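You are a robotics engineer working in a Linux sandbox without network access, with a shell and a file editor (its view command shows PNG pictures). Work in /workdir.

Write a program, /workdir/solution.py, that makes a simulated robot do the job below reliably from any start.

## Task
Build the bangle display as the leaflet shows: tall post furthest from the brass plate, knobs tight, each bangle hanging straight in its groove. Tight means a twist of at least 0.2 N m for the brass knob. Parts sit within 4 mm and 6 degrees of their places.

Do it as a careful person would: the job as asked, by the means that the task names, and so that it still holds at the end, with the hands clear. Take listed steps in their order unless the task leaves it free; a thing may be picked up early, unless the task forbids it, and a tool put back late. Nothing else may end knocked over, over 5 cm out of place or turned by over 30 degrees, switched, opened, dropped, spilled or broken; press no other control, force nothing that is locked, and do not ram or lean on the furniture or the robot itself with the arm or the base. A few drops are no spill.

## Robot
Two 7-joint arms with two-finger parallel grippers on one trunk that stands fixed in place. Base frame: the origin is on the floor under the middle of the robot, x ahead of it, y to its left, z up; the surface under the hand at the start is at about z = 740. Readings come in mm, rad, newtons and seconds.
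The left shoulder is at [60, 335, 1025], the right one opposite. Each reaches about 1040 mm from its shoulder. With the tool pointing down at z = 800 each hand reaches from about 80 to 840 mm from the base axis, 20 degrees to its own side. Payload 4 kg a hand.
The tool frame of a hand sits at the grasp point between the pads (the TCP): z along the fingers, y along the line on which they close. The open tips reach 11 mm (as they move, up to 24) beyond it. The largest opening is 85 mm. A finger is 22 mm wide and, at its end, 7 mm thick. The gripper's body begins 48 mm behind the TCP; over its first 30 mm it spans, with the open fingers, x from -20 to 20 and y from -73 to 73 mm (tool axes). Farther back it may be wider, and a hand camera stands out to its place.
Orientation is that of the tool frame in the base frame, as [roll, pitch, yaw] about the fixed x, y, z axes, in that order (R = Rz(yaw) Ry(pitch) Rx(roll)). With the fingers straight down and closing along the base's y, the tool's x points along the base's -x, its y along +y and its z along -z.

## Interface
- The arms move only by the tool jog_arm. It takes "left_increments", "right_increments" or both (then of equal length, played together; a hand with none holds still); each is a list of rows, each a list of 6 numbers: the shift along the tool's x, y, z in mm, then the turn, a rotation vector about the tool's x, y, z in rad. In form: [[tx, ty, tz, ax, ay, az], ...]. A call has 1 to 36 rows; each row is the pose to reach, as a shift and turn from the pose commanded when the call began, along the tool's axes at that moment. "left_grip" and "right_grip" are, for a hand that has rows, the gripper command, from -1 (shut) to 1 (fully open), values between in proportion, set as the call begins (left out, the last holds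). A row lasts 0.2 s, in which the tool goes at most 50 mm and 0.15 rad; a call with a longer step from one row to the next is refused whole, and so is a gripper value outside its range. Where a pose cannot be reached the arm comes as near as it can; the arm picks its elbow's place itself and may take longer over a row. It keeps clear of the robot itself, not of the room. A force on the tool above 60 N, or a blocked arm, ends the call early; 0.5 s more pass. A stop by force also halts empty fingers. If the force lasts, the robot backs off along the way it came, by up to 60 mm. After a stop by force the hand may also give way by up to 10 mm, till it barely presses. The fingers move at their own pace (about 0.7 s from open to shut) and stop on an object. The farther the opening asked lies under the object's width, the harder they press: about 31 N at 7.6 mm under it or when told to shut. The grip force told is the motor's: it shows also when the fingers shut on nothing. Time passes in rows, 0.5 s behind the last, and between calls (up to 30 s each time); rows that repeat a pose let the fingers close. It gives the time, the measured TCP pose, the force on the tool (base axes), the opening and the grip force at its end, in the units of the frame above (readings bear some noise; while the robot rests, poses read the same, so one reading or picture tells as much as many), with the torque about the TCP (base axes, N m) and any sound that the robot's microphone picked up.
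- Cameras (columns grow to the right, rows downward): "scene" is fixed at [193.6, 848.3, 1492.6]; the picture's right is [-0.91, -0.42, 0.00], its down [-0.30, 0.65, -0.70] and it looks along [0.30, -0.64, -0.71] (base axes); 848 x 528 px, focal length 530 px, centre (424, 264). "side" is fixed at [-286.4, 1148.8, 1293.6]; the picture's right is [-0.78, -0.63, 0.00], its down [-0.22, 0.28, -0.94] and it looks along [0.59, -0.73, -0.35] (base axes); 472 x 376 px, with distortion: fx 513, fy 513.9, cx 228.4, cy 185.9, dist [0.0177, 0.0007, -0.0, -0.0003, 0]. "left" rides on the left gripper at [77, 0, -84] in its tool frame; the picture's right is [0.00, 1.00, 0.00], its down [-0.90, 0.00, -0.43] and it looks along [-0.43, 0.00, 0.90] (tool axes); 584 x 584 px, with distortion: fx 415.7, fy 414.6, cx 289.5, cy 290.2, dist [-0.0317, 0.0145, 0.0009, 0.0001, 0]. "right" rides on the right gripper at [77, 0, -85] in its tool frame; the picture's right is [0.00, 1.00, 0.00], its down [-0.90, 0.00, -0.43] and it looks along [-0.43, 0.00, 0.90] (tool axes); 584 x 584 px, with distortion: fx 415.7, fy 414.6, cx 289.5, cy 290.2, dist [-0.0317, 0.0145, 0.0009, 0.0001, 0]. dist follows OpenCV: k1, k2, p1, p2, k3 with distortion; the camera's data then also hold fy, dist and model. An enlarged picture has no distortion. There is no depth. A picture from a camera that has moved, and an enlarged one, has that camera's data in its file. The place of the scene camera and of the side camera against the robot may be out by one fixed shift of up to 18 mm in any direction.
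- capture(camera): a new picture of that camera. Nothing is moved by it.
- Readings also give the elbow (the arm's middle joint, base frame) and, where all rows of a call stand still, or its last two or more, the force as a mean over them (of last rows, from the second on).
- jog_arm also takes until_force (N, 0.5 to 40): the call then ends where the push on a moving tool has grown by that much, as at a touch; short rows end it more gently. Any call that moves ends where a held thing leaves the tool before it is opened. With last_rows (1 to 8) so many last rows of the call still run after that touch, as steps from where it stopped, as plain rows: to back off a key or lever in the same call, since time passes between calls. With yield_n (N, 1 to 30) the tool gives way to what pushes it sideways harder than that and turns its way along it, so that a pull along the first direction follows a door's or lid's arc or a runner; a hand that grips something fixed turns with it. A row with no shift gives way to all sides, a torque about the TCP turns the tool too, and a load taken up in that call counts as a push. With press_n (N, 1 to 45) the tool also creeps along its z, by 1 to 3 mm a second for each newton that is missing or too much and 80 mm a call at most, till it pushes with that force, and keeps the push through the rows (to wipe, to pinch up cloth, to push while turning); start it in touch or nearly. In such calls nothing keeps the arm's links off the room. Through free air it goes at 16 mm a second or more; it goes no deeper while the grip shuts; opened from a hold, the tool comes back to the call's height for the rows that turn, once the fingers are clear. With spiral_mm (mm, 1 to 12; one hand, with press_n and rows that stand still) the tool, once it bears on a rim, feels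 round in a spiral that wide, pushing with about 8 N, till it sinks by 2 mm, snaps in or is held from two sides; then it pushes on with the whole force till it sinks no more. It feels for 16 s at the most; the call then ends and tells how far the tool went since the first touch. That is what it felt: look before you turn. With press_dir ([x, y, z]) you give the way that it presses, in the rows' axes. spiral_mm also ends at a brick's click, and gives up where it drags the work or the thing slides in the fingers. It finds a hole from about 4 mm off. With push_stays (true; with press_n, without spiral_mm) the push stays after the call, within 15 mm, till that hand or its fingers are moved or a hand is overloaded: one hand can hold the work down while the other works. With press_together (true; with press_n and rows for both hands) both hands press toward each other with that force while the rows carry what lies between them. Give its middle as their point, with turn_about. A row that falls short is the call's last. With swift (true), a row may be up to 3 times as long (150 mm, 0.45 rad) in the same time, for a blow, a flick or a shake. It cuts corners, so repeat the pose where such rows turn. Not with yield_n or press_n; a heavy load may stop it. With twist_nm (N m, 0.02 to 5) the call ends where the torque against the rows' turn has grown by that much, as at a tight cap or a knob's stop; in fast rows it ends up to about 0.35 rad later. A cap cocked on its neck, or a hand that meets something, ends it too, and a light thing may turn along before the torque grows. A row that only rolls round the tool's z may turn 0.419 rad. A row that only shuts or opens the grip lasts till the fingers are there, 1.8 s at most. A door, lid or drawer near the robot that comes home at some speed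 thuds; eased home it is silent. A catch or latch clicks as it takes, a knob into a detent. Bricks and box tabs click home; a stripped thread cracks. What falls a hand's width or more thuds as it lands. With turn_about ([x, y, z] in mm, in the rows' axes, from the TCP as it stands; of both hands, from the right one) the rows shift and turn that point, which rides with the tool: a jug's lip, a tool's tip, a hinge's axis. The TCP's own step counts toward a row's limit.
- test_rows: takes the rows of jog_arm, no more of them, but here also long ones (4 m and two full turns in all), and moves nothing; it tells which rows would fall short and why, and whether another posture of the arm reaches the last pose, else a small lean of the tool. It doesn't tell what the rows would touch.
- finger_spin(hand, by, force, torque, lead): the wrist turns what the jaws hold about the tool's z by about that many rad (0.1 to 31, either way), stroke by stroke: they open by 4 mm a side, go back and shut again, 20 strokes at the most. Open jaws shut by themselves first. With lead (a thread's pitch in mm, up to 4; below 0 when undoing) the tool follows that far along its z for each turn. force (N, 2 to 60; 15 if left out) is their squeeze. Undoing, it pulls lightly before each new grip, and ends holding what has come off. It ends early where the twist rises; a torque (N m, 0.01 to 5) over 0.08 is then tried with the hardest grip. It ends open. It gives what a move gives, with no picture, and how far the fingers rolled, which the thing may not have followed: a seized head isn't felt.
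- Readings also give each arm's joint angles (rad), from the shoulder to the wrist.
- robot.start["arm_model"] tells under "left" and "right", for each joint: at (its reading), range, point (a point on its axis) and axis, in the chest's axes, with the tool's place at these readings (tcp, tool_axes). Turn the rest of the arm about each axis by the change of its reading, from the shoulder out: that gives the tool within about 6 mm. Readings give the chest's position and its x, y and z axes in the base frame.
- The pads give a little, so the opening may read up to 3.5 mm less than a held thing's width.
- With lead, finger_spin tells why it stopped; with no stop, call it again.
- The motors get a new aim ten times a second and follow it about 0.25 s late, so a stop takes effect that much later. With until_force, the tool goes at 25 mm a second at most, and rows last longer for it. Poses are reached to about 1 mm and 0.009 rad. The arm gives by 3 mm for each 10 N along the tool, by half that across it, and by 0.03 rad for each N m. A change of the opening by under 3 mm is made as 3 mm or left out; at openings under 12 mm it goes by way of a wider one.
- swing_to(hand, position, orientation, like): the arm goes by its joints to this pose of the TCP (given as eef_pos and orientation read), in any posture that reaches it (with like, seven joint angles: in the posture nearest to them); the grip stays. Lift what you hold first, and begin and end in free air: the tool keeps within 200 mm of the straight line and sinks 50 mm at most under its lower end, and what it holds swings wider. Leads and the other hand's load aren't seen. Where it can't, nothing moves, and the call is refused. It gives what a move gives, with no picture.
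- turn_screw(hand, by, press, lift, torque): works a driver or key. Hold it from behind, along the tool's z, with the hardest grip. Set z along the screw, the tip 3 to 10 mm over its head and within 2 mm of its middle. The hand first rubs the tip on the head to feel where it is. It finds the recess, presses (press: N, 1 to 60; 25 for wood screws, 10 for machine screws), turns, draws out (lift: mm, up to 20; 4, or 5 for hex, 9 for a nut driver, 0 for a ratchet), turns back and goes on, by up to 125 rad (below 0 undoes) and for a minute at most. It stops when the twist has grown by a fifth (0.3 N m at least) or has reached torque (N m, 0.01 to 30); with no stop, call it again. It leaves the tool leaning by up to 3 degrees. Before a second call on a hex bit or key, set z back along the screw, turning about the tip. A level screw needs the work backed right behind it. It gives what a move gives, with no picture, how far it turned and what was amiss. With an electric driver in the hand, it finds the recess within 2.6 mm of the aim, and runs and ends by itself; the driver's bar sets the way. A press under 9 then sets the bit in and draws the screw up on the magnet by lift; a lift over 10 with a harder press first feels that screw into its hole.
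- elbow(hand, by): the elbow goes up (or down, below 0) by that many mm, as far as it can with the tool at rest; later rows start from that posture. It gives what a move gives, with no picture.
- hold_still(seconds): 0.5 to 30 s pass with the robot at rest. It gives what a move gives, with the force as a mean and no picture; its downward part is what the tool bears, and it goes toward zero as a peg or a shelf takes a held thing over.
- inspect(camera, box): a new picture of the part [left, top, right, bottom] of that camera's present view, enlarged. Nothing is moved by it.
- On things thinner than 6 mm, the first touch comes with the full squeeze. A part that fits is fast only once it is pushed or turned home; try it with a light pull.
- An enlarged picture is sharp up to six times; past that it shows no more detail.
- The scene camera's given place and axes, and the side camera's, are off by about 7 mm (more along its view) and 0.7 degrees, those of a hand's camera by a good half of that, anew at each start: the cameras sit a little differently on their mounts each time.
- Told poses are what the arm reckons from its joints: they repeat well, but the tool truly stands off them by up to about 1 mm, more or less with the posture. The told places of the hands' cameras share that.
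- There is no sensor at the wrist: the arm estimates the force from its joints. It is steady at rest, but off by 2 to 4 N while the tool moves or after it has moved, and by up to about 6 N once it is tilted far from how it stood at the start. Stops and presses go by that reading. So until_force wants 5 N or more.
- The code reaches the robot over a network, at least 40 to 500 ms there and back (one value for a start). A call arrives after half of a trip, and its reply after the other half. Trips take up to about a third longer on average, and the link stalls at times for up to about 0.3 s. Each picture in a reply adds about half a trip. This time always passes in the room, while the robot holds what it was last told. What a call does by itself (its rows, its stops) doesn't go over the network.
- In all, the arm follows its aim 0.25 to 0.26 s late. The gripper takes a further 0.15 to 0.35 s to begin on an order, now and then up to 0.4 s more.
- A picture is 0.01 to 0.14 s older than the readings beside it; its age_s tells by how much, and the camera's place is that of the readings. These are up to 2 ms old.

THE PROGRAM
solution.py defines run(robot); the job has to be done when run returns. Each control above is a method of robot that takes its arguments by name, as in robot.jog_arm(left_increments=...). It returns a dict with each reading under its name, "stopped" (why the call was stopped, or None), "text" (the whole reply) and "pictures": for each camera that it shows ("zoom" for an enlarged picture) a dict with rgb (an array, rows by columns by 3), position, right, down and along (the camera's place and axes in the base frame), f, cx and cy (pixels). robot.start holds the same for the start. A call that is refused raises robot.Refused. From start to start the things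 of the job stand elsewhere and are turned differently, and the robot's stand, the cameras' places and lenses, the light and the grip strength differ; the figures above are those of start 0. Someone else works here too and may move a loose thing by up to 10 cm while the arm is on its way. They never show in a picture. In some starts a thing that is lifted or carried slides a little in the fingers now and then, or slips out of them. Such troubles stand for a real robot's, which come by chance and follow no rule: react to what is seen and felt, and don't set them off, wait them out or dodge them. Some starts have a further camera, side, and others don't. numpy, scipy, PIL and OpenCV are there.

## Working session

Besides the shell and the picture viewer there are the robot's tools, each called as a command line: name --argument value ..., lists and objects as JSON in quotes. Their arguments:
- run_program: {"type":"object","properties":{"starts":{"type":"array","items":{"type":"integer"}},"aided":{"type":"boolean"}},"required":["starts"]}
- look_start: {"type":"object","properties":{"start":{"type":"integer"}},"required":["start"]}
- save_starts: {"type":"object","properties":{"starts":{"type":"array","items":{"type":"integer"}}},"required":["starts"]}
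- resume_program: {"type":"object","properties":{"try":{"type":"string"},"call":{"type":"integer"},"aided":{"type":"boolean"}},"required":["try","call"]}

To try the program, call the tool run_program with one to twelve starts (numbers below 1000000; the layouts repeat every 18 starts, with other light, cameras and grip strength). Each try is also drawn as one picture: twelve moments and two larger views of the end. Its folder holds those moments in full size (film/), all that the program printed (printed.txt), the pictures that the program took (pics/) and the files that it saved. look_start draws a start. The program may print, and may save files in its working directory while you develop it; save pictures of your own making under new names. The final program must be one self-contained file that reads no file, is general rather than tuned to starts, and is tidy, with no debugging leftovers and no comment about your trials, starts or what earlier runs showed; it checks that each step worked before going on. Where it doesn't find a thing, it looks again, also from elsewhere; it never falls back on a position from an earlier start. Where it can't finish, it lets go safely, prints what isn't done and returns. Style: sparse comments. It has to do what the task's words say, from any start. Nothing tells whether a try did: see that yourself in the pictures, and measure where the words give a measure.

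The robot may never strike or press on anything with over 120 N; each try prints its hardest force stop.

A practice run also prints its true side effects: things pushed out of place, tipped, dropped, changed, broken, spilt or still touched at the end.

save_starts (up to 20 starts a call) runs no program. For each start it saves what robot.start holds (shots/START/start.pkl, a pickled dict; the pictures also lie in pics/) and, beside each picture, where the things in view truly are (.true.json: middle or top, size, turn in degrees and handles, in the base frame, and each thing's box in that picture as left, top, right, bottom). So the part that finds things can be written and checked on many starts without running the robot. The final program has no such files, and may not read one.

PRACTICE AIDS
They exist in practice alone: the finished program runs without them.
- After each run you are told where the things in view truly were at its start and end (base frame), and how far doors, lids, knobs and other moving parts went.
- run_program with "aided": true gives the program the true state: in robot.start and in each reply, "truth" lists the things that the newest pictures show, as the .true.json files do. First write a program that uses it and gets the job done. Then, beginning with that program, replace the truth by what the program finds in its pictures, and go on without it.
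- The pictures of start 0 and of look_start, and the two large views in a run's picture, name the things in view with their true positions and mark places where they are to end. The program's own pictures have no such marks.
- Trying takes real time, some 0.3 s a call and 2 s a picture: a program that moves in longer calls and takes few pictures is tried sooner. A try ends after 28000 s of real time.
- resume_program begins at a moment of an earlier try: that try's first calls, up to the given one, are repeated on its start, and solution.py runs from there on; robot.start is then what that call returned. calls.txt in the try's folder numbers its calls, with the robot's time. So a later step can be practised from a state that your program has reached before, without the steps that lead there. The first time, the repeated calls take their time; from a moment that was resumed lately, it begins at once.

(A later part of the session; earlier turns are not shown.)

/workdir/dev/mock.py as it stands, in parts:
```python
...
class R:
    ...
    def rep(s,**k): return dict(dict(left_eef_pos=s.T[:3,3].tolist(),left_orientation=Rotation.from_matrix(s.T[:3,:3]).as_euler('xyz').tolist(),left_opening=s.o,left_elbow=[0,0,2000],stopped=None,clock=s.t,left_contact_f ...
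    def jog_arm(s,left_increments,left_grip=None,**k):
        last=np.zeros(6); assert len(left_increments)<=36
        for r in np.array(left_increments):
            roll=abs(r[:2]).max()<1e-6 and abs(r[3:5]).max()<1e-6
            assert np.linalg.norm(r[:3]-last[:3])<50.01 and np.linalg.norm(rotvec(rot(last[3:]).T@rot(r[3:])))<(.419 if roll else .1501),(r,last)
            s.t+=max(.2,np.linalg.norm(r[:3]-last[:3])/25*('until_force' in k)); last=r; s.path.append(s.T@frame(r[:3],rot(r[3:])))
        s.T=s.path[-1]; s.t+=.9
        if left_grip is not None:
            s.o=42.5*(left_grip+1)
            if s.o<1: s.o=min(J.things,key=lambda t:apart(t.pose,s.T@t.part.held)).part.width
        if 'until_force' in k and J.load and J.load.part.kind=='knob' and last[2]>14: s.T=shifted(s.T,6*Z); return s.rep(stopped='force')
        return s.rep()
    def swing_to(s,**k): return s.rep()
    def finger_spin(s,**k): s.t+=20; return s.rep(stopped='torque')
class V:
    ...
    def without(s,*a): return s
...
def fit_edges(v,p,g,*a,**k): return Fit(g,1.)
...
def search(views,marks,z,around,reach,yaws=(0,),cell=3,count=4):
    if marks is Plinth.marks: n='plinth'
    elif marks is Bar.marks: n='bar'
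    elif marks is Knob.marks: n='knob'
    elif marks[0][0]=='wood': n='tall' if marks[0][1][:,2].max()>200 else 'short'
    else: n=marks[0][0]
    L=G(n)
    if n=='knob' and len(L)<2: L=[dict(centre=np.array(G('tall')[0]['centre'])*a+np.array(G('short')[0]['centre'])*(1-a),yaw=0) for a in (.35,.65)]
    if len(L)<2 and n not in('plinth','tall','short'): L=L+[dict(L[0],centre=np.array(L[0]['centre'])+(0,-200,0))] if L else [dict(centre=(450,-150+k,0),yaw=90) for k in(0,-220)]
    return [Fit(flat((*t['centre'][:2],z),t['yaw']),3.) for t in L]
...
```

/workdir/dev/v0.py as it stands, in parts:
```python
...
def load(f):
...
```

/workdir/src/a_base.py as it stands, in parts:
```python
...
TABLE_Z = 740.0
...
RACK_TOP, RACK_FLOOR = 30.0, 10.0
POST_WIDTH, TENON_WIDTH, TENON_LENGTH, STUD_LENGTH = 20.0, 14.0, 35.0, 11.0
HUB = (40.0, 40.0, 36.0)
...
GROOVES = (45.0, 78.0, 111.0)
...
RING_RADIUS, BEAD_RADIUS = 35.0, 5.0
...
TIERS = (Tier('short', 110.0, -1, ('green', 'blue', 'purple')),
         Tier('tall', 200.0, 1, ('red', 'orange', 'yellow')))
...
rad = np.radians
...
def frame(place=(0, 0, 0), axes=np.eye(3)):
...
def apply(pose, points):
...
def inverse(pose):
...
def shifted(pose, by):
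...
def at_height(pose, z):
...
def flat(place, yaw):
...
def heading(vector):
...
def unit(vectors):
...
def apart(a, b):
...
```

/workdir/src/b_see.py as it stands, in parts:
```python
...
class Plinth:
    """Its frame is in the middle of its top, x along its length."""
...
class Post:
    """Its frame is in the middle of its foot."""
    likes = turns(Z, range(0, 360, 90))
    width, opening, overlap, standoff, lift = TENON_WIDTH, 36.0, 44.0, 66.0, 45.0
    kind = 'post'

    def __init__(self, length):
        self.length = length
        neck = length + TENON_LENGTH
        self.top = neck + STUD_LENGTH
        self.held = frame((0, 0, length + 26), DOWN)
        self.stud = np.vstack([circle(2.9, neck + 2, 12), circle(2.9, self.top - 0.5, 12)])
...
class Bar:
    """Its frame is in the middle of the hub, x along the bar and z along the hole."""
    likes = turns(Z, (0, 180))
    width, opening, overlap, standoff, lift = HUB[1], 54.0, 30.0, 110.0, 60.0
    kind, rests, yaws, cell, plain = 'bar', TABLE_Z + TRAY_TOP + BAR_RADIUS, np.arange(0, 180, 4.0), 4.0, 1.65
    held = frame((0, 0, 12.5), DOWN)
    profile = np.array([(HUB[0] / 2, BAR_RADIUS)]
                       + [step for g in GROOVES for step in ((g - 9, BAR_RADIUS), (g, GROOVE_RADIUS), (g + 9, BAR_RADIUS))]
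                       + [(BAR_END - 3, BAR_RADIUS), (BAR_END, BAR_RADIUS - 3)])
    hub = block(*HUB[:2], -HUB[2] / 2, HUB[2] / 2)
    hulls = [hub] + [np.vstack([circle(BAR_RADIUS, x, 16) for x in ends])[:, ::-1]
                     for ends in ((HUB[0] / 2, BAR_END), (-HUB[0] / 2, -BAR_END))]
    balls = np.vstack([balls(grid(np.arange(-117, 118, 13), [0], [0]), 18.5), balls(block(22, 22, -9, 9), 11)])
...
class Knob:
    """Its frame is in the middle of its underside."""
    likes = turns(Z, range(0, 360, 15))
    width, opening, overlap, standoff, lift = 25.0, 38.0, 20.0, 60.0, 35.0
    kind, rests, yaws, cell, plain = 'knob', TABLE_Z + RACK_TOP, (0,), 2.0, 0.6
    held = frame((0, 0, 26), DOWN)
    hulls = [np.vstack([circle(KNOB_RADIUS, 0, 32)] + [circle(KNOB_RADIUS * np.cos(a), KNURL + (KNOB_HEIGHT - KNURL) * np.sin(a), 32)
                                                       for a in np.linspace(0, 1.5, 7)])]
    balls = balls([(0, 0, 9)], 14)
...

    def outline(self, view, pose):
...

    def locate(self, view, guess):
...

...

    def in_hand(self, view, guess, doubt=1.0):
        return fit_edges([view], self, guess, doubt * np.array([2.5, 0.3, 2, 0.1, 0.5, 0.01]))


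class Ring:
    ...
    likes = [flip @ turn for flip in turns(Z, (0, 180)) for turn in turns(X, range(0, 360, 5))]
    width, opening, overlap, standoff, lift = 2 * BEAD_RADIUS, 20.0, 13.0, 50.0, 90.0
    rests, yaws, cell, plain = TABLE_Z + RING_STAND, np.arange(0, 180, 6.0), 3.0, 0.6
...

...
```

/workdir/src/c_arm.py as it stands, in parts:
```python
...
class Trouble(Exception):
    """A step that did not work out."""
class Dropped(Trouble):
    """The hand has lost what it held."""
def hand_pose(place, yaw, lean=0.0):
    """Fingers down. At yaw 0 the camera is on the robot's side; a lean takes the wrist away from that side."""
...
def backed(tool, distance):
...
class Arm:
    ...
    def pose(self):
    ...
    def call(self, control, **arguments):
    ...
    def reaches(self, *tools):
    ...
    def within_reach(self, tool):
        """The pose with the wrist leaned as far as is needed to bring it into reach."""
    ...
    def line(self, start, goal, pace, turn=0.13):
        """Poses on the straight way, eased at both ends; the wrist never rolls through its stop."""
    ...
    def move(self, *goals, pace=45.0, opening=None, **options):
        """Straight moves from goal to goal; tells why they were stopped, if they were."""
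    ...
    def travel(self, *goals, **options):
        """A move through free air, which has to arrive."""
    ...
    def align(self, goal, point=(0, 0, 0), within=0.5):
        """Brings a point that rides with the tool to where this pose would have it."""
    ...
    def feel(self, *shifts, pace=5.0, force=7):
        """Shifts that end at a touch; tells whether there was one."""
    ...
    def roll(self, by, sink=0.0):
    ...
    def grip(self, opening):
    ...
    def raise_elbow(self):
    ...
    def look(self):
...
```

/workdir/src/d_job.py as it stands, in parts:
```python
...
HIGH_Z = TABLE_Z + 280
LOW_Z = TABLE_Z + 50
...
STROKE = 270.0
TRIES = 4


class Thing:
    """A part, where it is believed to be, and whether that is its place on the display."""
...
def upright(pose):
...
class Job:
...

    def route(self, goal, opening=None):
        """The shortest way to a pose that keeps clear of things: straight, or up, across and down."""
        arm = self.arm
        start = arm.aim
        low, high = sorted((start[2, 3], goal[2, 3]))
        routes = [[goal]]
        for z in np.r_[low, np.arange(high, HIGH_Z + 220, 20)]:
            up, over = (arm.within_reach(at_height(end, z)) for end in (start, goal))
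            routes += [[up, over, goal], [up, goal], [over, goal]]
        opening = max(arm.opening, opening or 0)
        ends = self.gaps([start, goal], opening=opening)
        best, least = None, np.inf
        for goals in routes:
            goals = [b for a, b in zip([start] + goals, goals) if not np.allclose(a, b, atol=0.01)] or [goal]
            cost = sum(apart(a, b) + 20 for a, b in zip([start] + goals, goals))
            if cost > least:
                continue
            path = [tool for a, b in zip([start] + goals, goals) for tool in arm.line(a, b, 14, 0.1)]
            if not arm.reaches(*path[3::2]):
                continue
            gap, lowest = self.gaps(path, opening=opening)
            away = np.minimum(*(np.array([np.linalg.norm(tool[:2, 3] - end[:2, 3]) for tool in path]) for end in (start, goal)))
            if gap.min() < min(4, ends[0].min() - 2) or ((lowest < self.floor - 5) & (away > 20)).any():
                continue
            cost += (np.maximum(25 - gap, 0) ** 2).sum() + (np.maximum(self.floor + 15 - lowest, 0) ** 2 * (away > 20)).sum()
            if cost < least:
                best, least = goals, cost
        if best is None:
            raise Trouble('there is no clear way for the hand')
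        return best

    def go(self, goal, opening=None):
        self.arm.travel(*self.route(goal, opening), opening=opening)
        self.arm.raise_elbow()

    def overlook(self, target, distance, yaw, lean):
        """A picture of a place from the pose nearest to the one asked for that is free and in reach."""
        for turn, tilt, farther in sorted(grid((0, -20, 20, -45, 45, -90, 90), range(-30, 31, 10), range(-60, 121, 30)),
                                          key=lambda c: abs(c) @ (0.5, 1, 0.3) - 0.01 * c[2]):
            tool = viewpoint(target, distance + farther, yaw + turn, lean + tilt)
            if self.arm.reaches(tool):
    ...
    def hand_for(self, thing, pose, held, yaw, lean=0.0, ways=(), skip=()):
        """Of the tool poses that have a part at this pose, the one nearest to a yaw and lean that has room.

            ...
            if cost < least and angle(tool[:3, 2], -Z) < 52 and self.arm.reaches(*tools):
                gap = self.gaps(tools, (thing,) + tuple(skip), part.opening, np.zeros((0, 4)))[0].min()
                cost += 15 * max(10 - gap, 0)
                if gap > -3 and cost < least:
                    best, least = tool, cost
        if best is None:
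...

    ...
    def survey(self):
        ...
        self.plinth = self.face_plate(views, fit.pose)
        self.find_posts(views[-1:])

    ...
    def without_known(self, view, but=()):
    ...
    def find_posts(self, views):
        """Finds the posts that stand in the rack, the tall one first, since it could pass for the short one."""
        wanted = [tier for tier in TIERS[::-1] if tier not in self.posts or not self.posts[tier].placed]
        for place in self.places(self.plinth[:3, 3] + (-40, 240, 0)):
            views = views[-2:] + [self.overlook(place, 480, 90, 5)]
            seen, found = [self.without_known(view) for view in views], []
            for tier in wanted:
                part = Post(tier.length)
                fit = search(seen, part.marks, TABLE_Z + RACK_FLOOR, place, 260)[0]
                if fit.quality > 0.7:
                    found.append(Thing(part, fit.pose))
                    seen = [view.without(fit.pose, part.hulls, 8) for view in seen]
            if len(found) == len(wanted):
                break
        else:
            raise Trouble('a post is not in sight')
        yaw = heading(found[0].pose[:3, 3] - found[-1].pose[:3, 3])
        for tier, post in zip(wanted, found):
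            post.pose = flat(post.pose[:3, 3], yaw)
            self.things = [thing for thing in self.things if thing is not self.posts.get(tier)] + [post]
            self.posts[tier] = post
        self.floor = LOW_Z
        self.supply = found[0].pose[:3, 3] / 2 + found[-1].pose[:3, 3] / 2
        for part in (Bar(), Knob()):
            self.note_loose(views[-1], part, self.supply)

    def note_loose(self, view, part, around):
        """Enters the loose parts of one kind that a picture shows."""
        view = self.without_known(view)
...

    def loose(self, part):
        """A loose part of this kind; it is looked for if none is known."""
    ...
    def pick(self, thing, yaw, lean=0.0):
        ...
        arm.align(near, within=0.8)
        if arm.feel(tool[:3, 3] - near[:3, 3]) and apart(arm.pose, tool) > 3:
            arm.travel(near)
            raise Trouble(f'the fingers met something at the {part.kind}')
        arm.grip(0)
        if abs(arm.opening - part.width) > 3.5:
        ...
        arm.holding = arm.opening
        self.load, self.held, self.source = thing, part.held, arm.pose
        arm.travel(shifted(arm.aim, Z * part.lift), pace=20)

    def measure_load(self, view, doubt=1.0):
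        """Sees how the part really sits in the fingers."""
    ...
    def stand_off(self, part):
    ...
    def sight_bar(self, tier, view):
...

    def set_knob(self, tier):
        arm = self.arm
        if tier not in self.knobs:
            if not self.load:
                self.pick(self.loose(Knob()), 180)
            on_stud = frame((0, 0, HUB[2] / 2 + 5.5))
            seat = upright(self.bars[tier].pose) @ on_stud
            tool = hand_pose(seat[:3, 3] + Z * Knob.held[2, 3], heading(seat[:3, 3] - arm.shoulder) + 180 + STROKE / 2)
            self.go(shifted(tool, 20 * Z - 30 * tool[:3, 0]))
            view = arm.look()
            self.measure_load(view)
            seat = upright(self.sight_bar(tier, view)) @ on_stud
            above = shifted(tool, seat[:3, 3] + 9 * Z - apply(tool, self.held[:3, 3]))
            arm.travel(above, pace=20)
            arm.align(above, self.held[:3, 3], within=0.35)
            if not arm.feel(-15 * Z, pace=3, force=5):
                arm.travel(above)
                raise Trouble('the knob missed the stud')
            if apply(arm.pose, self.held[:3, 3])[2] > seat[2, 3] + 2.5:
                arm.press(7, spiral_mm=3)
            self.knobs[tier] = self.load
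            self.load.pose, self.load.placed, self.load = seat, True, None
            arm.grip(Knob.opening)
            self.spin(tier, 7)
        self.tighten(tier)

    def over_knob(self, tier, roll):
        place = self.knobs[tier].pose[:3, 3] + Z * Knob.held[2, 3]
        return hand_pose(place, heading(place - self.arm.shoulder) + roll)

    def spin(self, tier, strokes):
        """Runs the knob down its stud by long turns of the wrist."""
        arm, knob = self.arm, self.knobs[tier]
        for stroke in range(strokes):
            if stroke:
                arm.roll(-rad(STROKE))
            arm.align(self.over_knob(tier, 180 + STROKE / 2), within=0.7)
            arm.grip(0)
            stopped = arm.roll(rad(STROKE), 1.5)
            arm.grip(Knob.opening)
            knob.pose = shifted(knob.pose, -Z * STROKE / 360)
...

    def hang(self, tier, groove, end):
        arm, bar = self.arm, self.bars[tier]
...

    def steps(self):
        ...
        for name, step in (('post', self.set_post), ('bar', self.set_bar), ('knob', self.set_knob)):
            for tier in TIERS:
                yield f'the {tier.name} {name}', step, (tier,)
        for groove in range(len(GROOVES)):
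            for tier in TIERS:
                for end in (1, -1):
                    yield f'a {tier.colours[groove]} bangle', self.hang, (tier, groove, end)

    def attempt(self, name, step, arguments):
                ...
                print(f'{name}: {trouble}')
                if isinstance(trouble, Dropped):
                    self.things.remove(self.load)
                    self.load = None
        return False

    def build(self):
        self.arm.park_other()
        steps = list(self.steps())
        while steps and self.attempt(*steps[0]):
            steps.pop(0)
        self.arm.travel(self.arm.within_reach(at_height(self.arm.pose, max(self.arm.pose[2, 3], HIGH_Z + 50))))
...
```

```bash
cd /workdir && python3 - <<'E'
p='/workdir/src/d_job.py'; s=open(p).read()
def between(a,b): return s[s.index(a):s.index(b)]
s=s.replace(between("    def route(self","    def go(self"),'''    def route(self, goal, opening=None):
        """The shortest way to a pose that keeps clear of things: straight, or out, up, across, down and in."""
        arm = self.arm
        start, opening = arm.aim, max(arm.opening, opening or 0)
        tightest = min(4, self.gaps([start, goal], opening=opening)[0].min() - 2)
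        legs = {}

        def toll(a, b):
            key = a.tobytes() + b.tobytes()
            if key not in legs:
                path = arm.line(a, b, 14, 0.1)
                gap, lowest = self.gaps(path, opening=opening)
                places = np.array([tool[:2, 3] for tool in path])
                under = (self.floor - lowest) * (cdist(places, [start[:2, 3], goal[:2, 3]]).min(1) > 20)
                fails = gap.min() < tightest or under.max() > 5 or not arm.reaches(*path[-1::-3][a is start:])
                legs[key] = np.inf if fails else (np.maximum(25 - gap, 0) ** 2).sum() + (np.maximum(under + 15, 0) ** 2 * (under != 0)).sum()
            return legs[key]

        def outward(tool):
            away = np.zeros(3) if self.plinth is None else unit((tool[:3, 3] - self.plinth[:3, 3]) * (1, 1, 0))
            return [tool] + [shifted(tool, away * by) for by in (30, 70) if away.any()]

        low, high = sorted((start[2, 3], goal[2, 3]))
        routes = [[start, goal]]
        for z in np.r_[low, np.arange(high, HIGH_Z + 220, 20)]:
            ups, downs = ([(end, arm.within_reach(at_height(end, z))) for end in outward(tool)] for tool in (start, goal))
            routes += [[start, *up, goal] for up in ups] + [[start, *down[::-1], goal] for down in downs]
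            routes += [[start, *up, *down[::-1], goal] for up in ups for down in downs]
        routes = [[(a, b) for a, b in zip(stops, stops[1:]) if abs(a - b).max() > 0.01] for stops in routes]
        best, least = None, np.inf
        for length, index in sorted((sum(apart(a, b) + 30 for a, b in route), index) for index, route in enumerate(routes)):
            cost = length
            for a, b in routes[index]:
                if cost < least:
                    cost += toll(a, b)
            if cost < least:
                best, least = [b for _, b in routes[index]] or [goal], cost
        if best is None:
            raise Trouble('there is no clear way for the hand')
        return best

''')
s=s.replace("""                gap = self.gaps(tools, (thing,) + tuple(skip), part.opening, np.zeros((0, 4)))[0].min()
                cost += 15 * max(10 - gap, 0)
                if gap > -3 and cost < least:
""","""                column = [shifted(tools[-1], Z * up) for up in range(20, 160, 20)]
                gaps = self.gaps(tools + column, (thing,) + tuple(skip), part.opening, np.zeros((0, 4)))[0]
                gap = gaps[:len(tools)].min()
                cost += 15 * max(10 - gap, 0) + 3 * np.clip(20 - gaps.min(), 0, 30)
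                if gap > -3 and cost < least:
""")
s=s.replace("        self.find_posts(views[-1:])","        self.find_posts(views)")
s=s.replace(between("        wanted = [tier for tier","    def note_loose"),'''        wanted = [tier for tier in TIERS[::-1] if tier not in self.posts or not self.posts[tier].placed]
        self.floor = HIGH_Z
        for place in self.places(self.plinth[:3, 3] + (-40, 240, 0)):
            views = views[-4:] + [self.overlook(place + 60 * Z, 430, yaw, 10) for yaw in (80, 150)]
            seen, found = [self.without_known(view).without(self.plinth, Plinth.hulls) for view in views], []
            for tier in wanted:
                part = Post(tier.length)
                fits = [fit_edges(seen, part, flat(guess.pose[:3, 3], yaw), (3, 3, 0.5, 0.1, 0.1, 8))
                        for guess in search(seen, part.marks, TABLE_Z + RACK_FLOOR, place, 260, count=2) for yaw in (0, 30, 60)]
                fit = max(fits, key=lambda fit: fit.quality)
                if fit.quality > 0.6:
                    found.append(Thing(part, fit.pose))
                    seen = [view.without(fit.pose, part.hulls, 8) for view in seen]
            if len(found) == len(wanted):
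                break
        else:
            raise Trouble('a post is not in sight')
        for tier, post in zip(wanted, found):
            self.things = [thing for thing in self.things if thing is not self.posts.get(tier)] + [post]
            self.posts[tier] = post
        self.floor = LOW_Z
        self.supply = np.mean([post.pose[:3, 3] for post in found], axis=0)
        for part in (Bar(), Knob()):
            self.note_loose(views[-2], part, self.supply)

''')
s=s.replace("""        if arm.feel(tool[:3, 3] - near[:3, 3]) and apart(arm.pose, tool) > 3:
            arm.travel(near)
            raise Trouble(f'the fingers met something at the {part.kind}')
""","""        if arm.feel(tool[:3, 3] - near[:3, 3]):
            if apart(arm.pose, tool) > part.spare:
                arm.travel(near)
                raise Trouble(f'the fingers met something at the {part.kind}')
            arm.move(backed(arm.aim, 1.5))
""")
s=s.replace("""        self.load, self.held, self.source = thing, part.held, arm.pose
""","""        self.load, self.source = thing, arm.pose
        self.held = shifted(part.held, apply(inverse(arm.pose), tool[:3, 3]) * (1, 0, 1))
""")
s=s.replace(between("    def set_knob(self","    def hang(self"),'''    def set_knob(self, tier):
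        if tier not in self.knobs:
            if not self.load:
                self.pick(self.loose(Knob()), 180)
            self.start_knob(tier)
            self.spin(tier)
        self.tighten(tier)

    def start_knob(self, tier):
        """Sets the knob on its stud, where it sinks a little if the two are in line."""
        arm, knob = self.arm, self.load
        stud = (0, 0, TENON_LENGTH + STUD_LENGTH - HUB[2] / 2)
        tip = apply(self.bars[tier].pose, stud)
        tool = self.over(tip, 180 + STROKE / 2)
        self.go(shifted(tool, 16 * Z - 30 * tool[:3, 0]))
        view = arm.look()
        self.measure_load(view)
        tip = apply(upright(self.sight_bar(tier, view)), stud)

        def sinks(x, y):
            above = shifted(tool, tip + tool[:3, :3] @ (x, y, -5) - apply(tool, self.held[:3, 3]))
            arm.travel(above, pace=20)
            arm.align(above, within=0.45)
            touched = arm.feel(-15 * Z, pace=3, force=5)
            depth = tip[2] - apply(arm.pose, self.held[:3, 3])[2]
            if not touched:
                arm.travel(above)
                raise Trouble('the knob missed the stud')
            return depth

        # A touch beside the hole tells how deep the knob sits in the fingers, which the picture leaves in doubt.
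        guess = view.tool @ shifted(self.held, -Z * sinks(0, 6.5))
        self.held = inverse(view.tool) @ fit_edges([view], knob.part, guess, (2.5, 0.3, 0.1, 0.1, 0.5, 0.01)).pose
        for x, y in ((0, 0), (1.5, 0), (-1.5, 0), (0, 1.5), (0, -1.5), (3, 0), (-3, 0)):
            arm.move(shifted(arm.aim, 4 * Z))
            if sinks(x, y) > 2.5:
                break
        else:
            arm.travel(shifted(arm.aim, 15 * Z))
            raise Trouble('the knob does not take the stud')
        arm.grip(Knob.opening)
        self.load, self.knobs[tier] = None, knob
        knob.pose, knob.placed = frame(tip - 4.2 * Z), True

    def over(self, place, roll):
        """The tool's pose round a knob at this place, with the wrist rolled that far from its stop."""
        return hand_pose(place + Z * Knob.held[2, 3], heading(place - self.arm.shoulder) + roll)

    def lose_knob(self, tier):
        self.arm.grip(Knob.opening)
        self.load = self.knobs.pop(tier)
        self.load.placed = False
        self.stand_off(Knob)
        raise Dropped('the knob has come off its stud')

    def spin(self, tier):
        """Runs the knob most of the way down its stud by long turns of the wrist."""
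        arm, knob = self.arm, self.knobs[tier]
        for stroke in range(7):
            if stroke:
                arm.roll(-rad(STROKE))
            arm.align(self.over(knob.pose[:3, 3], 180 + STROKE / 2), within=0.9)
            arm.grip(0)
            if abs(arm.opening - Knob.width) > 4:
                self.lose_knob(tier)
            stopped = arm.roll(rad(STROKE), 1.5)
            arm.grip(Knob.opening)
            knob.pose = shifted(knob.pose, -Z * STROKE / 360)
            if stopped:
                break

    def tighten(self, tier):
        """Turns the knob until it twice in a row withstands more than the twist asked for."""
        arm, knob = self.arm, self.knobs[tier]
        top = frame((0, 0, HUB[2] / 2))
        tool = self.over(apply(self.bars[tier].pose @ top, 0.5 * Z), 220)
        if apart(arm.pose, tool) > 15:
            self.go(backed(tool, 40), Knob.opening)
        tight = 0
        for _ in range(4):
            arm.travel(tool)
            arm.raise_elbow()
            arm.align(tool, within=0.9)
            reply = arm.call('finger_spin', hand='left', by=9.0, force=20, torque=0.35, lead=1.0)
            arm.aim = arm.pose
            if arm.opening < Knob.width:
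                self.lose_knob(tier)
            tight = tight + 1 if 'torque' in (reply.get('stopped') or '') else 0
            if tight == 2:
                break
        self.stand_off(knob.part)
        if tight < 2:
            raise Trouble('the knob does not come tight')
        view = arm.look()
        seat = self.sight_bar(tier, view) @ top
        fit = fit_edges([view], knob.part, seat, (0.3, 0.3, 3, 0.1, 0.1, 0.01))
        knob.pose = seat
        if fit.quality < 0.4 or apart(fit.pose, seat) > 4:
            raise Trouble('the knob is not down on its bar')

    def straighten(self, tier):
        """Tightening turns the bar within its play; this turns it back in line with the plinth."""
        arm, bar = self.arm, self.bars[tier]
        if abs(bar.pose[:3, 0] @ self.plinth[:3, 1]) < np.sin(rad(0.8)):
            return
        straight = flat(bar.pose[:3, 3], heading(self.plinth[:3, 0]))
        tool = self.hand_for(bar, straight, Bar.held, 90, ways=[45 * Z], skip=[self.posts[tier], self.knobs[tier]])
        self.go(backed(tool, 45), Bar.opening)
        arm.align(backed(tool, 45), within=0.7)
        if not arm.feel(-45 * Z):
            arm.grip(0)
            arm.grip(Bar.opening)
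        self.stand_off(bar.part)
        self.sight_bar(tier, arm.look())

''')
s=s.replace("""        for groove in range(len(GROOVES)):
""","""        for tier in TIERS:
            yield f'straightening the {tier.name} bar', self.straighten, (tier,)
        for groove in range(len(GROOVES)):
""")
s=s.replace("""                if isinstance(trouble, Dropped):
                    self.things.remove(self.load)
                    self.load = None
""","""                if isinstance(trouble, Dropped):
                    thing, place = self.load, apply(self.arm.pose, self.held[:3, 3])
                    self.things.remove(thing)
                    self.load = None
                    self.arm.grip(85)
                    self.arm.travel(self.arm.within_reach(at_height(self.arm.pose, HIGH_Z + 50)))
                    views = [self.overlook(np.r_[place[:2], TABLE_Z], 380, yaw, 20) for yaw in (90, 180)]
                    if not isinstance(thing.part, Post):
                        self.note_loose(views[-1], thing.part, place)
""")
s=s.replace("yield f'a {tier.colours[groove]} bangle'","yield f'the {tier.colours[groove]} bangle at the {END_NAMES[end]}'").replace("TRIES = 4","TRIES = 4\nEND_NAMES = {1: 'right', -1: 'left'}")
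open(p,'w').write(s)
p='/workdir/src/b_see.py'; s=open(p).read()
s=s.replace("width, opening, overlap, standoff, lift = TENON_WIDTH, 36.0, 44.0, 66.0, 45.0","width, opening, overlap, spare, standoff, lift = TENON_WIDTH, 36.0, 44.0, 8.0, 66.0, 45.0")
s=s.replace("width, opening, overlap, standoff, lift = HUB[1], 54.0, 30.0, 110.0, 60.0","width, opening, overlap, spare, standoff, lift = HUB[1], 52.0, 30.0, 15.0, 110.0, 60.0")
s=s.replace("width, opening, overlap, standoff, lift = 25.0, 38.0, 20.0, 60.0, 35.0","width, opening, overlap, spare, standoff, lift = 25.0, 38.0, 20.0, 3.0, 60.0, 35.0")
s=s.replace("width, opening, overlap, standoff, lift = 2 * BEAD_RADIUS, 20.0, 13.0, 50.0, 90.0","width, opening, overlap, spare, standoff, lift = 2 * BEAD_RADIUS, 20.0, 13.0, 2.0, 50.0, 90.0")
s=s.replace("doubt * np.array([2.5, 0.3, 2, 0.1, 0.5, 0.01])","doubt * np.array([2.5, 0.3, 0.7, 0.1, 0.5, 0.01])")
s=s.replace("np.arange(0, 180, 4.0), 4.0, 1.65","np.arange(0, 180, 4.0), 4.0, 1.4")
open(p,'w').write(s)
p='/workdir/dev/mock.py'; s=open(p).read()
s=s.replace("""and last[2]>14: s.T=shifted(s.T,6*Z); return s.rep(stopped='force')""","""and last[2]>14: s.k=getattr(s,'k',0)+1; s.T=shifted(s.T,(10 if s.k%2 else 6)*Z); return s.rep(stopped='force')""")
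s=s.replace("    def finger_spin(s,**k): s.t+=20;","    def finger_spin(s,**k): s.t+=40; s.o=38;")
s=s.replace("L+[dict(L[0],centre=np.array(L[0]['centre'])+(0,-200,0))]","L+[dict(L[0],centre=np.array(L[0]['centre'])+(-104,0,0))]")
open(p,'w').write(s)
E
cd dev; python3 mock.py 2>&1 | cut -c1-150 | grep -v "^Not done" | paste - - | tail -60
```

```text
0 The display is built.	   robot 749s cpu 4s [ 282.8 -208.2  776.5] [ 536.9  554.  1167.6]
1 the blue bangle at the left: the hand has no room there	   robot 593s cpu 3s [ 313.9 -243.8  776.5] [ 640.   494.  1230.4]
2 The display is built.	   robot 747s cpu 5s [ 313.8 -216.6  776.5] [ 587.2  554.  1215. ]
3 The display is built.	   robot 760s cpu 5s [ 313.9 -266.   776.5] [ 629.1  528.  1130.4]
4 the red bangle at the right: the hand has no room there	   robot 523s cpu 2s [ 313.9 -222.2  776.5] [ 530.9  509.  1118.4]
5 The display is built.	   robot 753s cpu 5s [ 313.9 -197.   776.5] [ 535.4  569.  1127.6]
6    from [615.9 395.1 831. ] [173.9 180. ] to [ 680.1  121.2 1037. ] [316.9 297.8] False [  25.7   21.3  800.  1006. ]	the tall knob: there is no clear way for the hand
   robot 310s cpu 2s [313.8  67.6 776.5] [ 673.6  536.  1118.4]	7 The display is built.
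   robot 756s cpu 6s [ 313.9 -213.6  776.5] [ 565.8  593.  1157. ]	8 The display is built.
   robot 752s cpu 4s [ 313.8 -317.1  776.5] [ 650.4  452.  1232.9]	9 The display is built.
   robot 760s cpu 6s [ 313.9 -192.2  776.5] [ 564.  554. 1135.]	10 The display is built.
   robot 760s cpu 6s [ 313.9 -204.5  776.5] [ 629.7  560.  1136.8]	11 The display is built.
   robot 757s cpu 5s [ 313.8 -195.5  776.5] [ 587.9  551.  1195. ]	12 the blue bangle at the right: the hand has no room there
   robot 575s cpu 3s [ 313.9 -248.6  776.5] [ 615.   491.  1118.4]	13 the blue bangle at the right: the hand has no room there
   robot 570s cpu 3s [ 313.9 -212.   776.5] [ 554.4  566.  1161.1]	14 the red bangle at the right: the hand has no room there
   robot 521s cpu 2s [ 313.9 -177.5  776.5] [ 558.3  555.  1118.4]	15 The display is built.
   robot 745s cpu 4s [ 313.9 -194.8  776.5] [ 605.2  558.  1181.1]	16 The display is built.
   robot 746s cpu 4s [ 313.9 -201.8  776.5] [ 577.8  574.  1184.5]	17 The display is built.
   robot 744s cpu 4s [ 313.9 -252.2  776.5] [ 620.6  508.  1164.5]	
```

```bash
cd /workdir; ls; wc -l src/*.py dev/*.py
```

```text
dev
pics
runs
shots
solution.py
src
start0
   112 src/a_base.py
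   536 src/b_see.py
   201 src/c_arm.py
   562 src/d_job.py
     9 dev/build.py
    29 dev/cal0.py
    65 dev/debug.py
    56 dev/h.py
    26 dev/kin.py
    10 dev/lg.py
    23 dev/meas.py
    58 dev/mock.py
    14 dev/mont.py
    19 dev/pr.py
    23 dev/st1.py
    34 dev/st2.py
    15 dev/t1.py
    13 dev/t10.py
    21 dev/t11.py
    13 dev/t12.py
    28 dev/t2.py
    28 dev/t3.py
    21 dev/t4.py
    12 dev/t5.py
    14 dev/t6.py
    30 dev/t7.py
    19 dev/t8.py
    11 dev/t9.py
    49 dev/v0.py
    39 dev/x0.py
    49 dev/x1.py
    13 dev/x2.py
  2152 total
```

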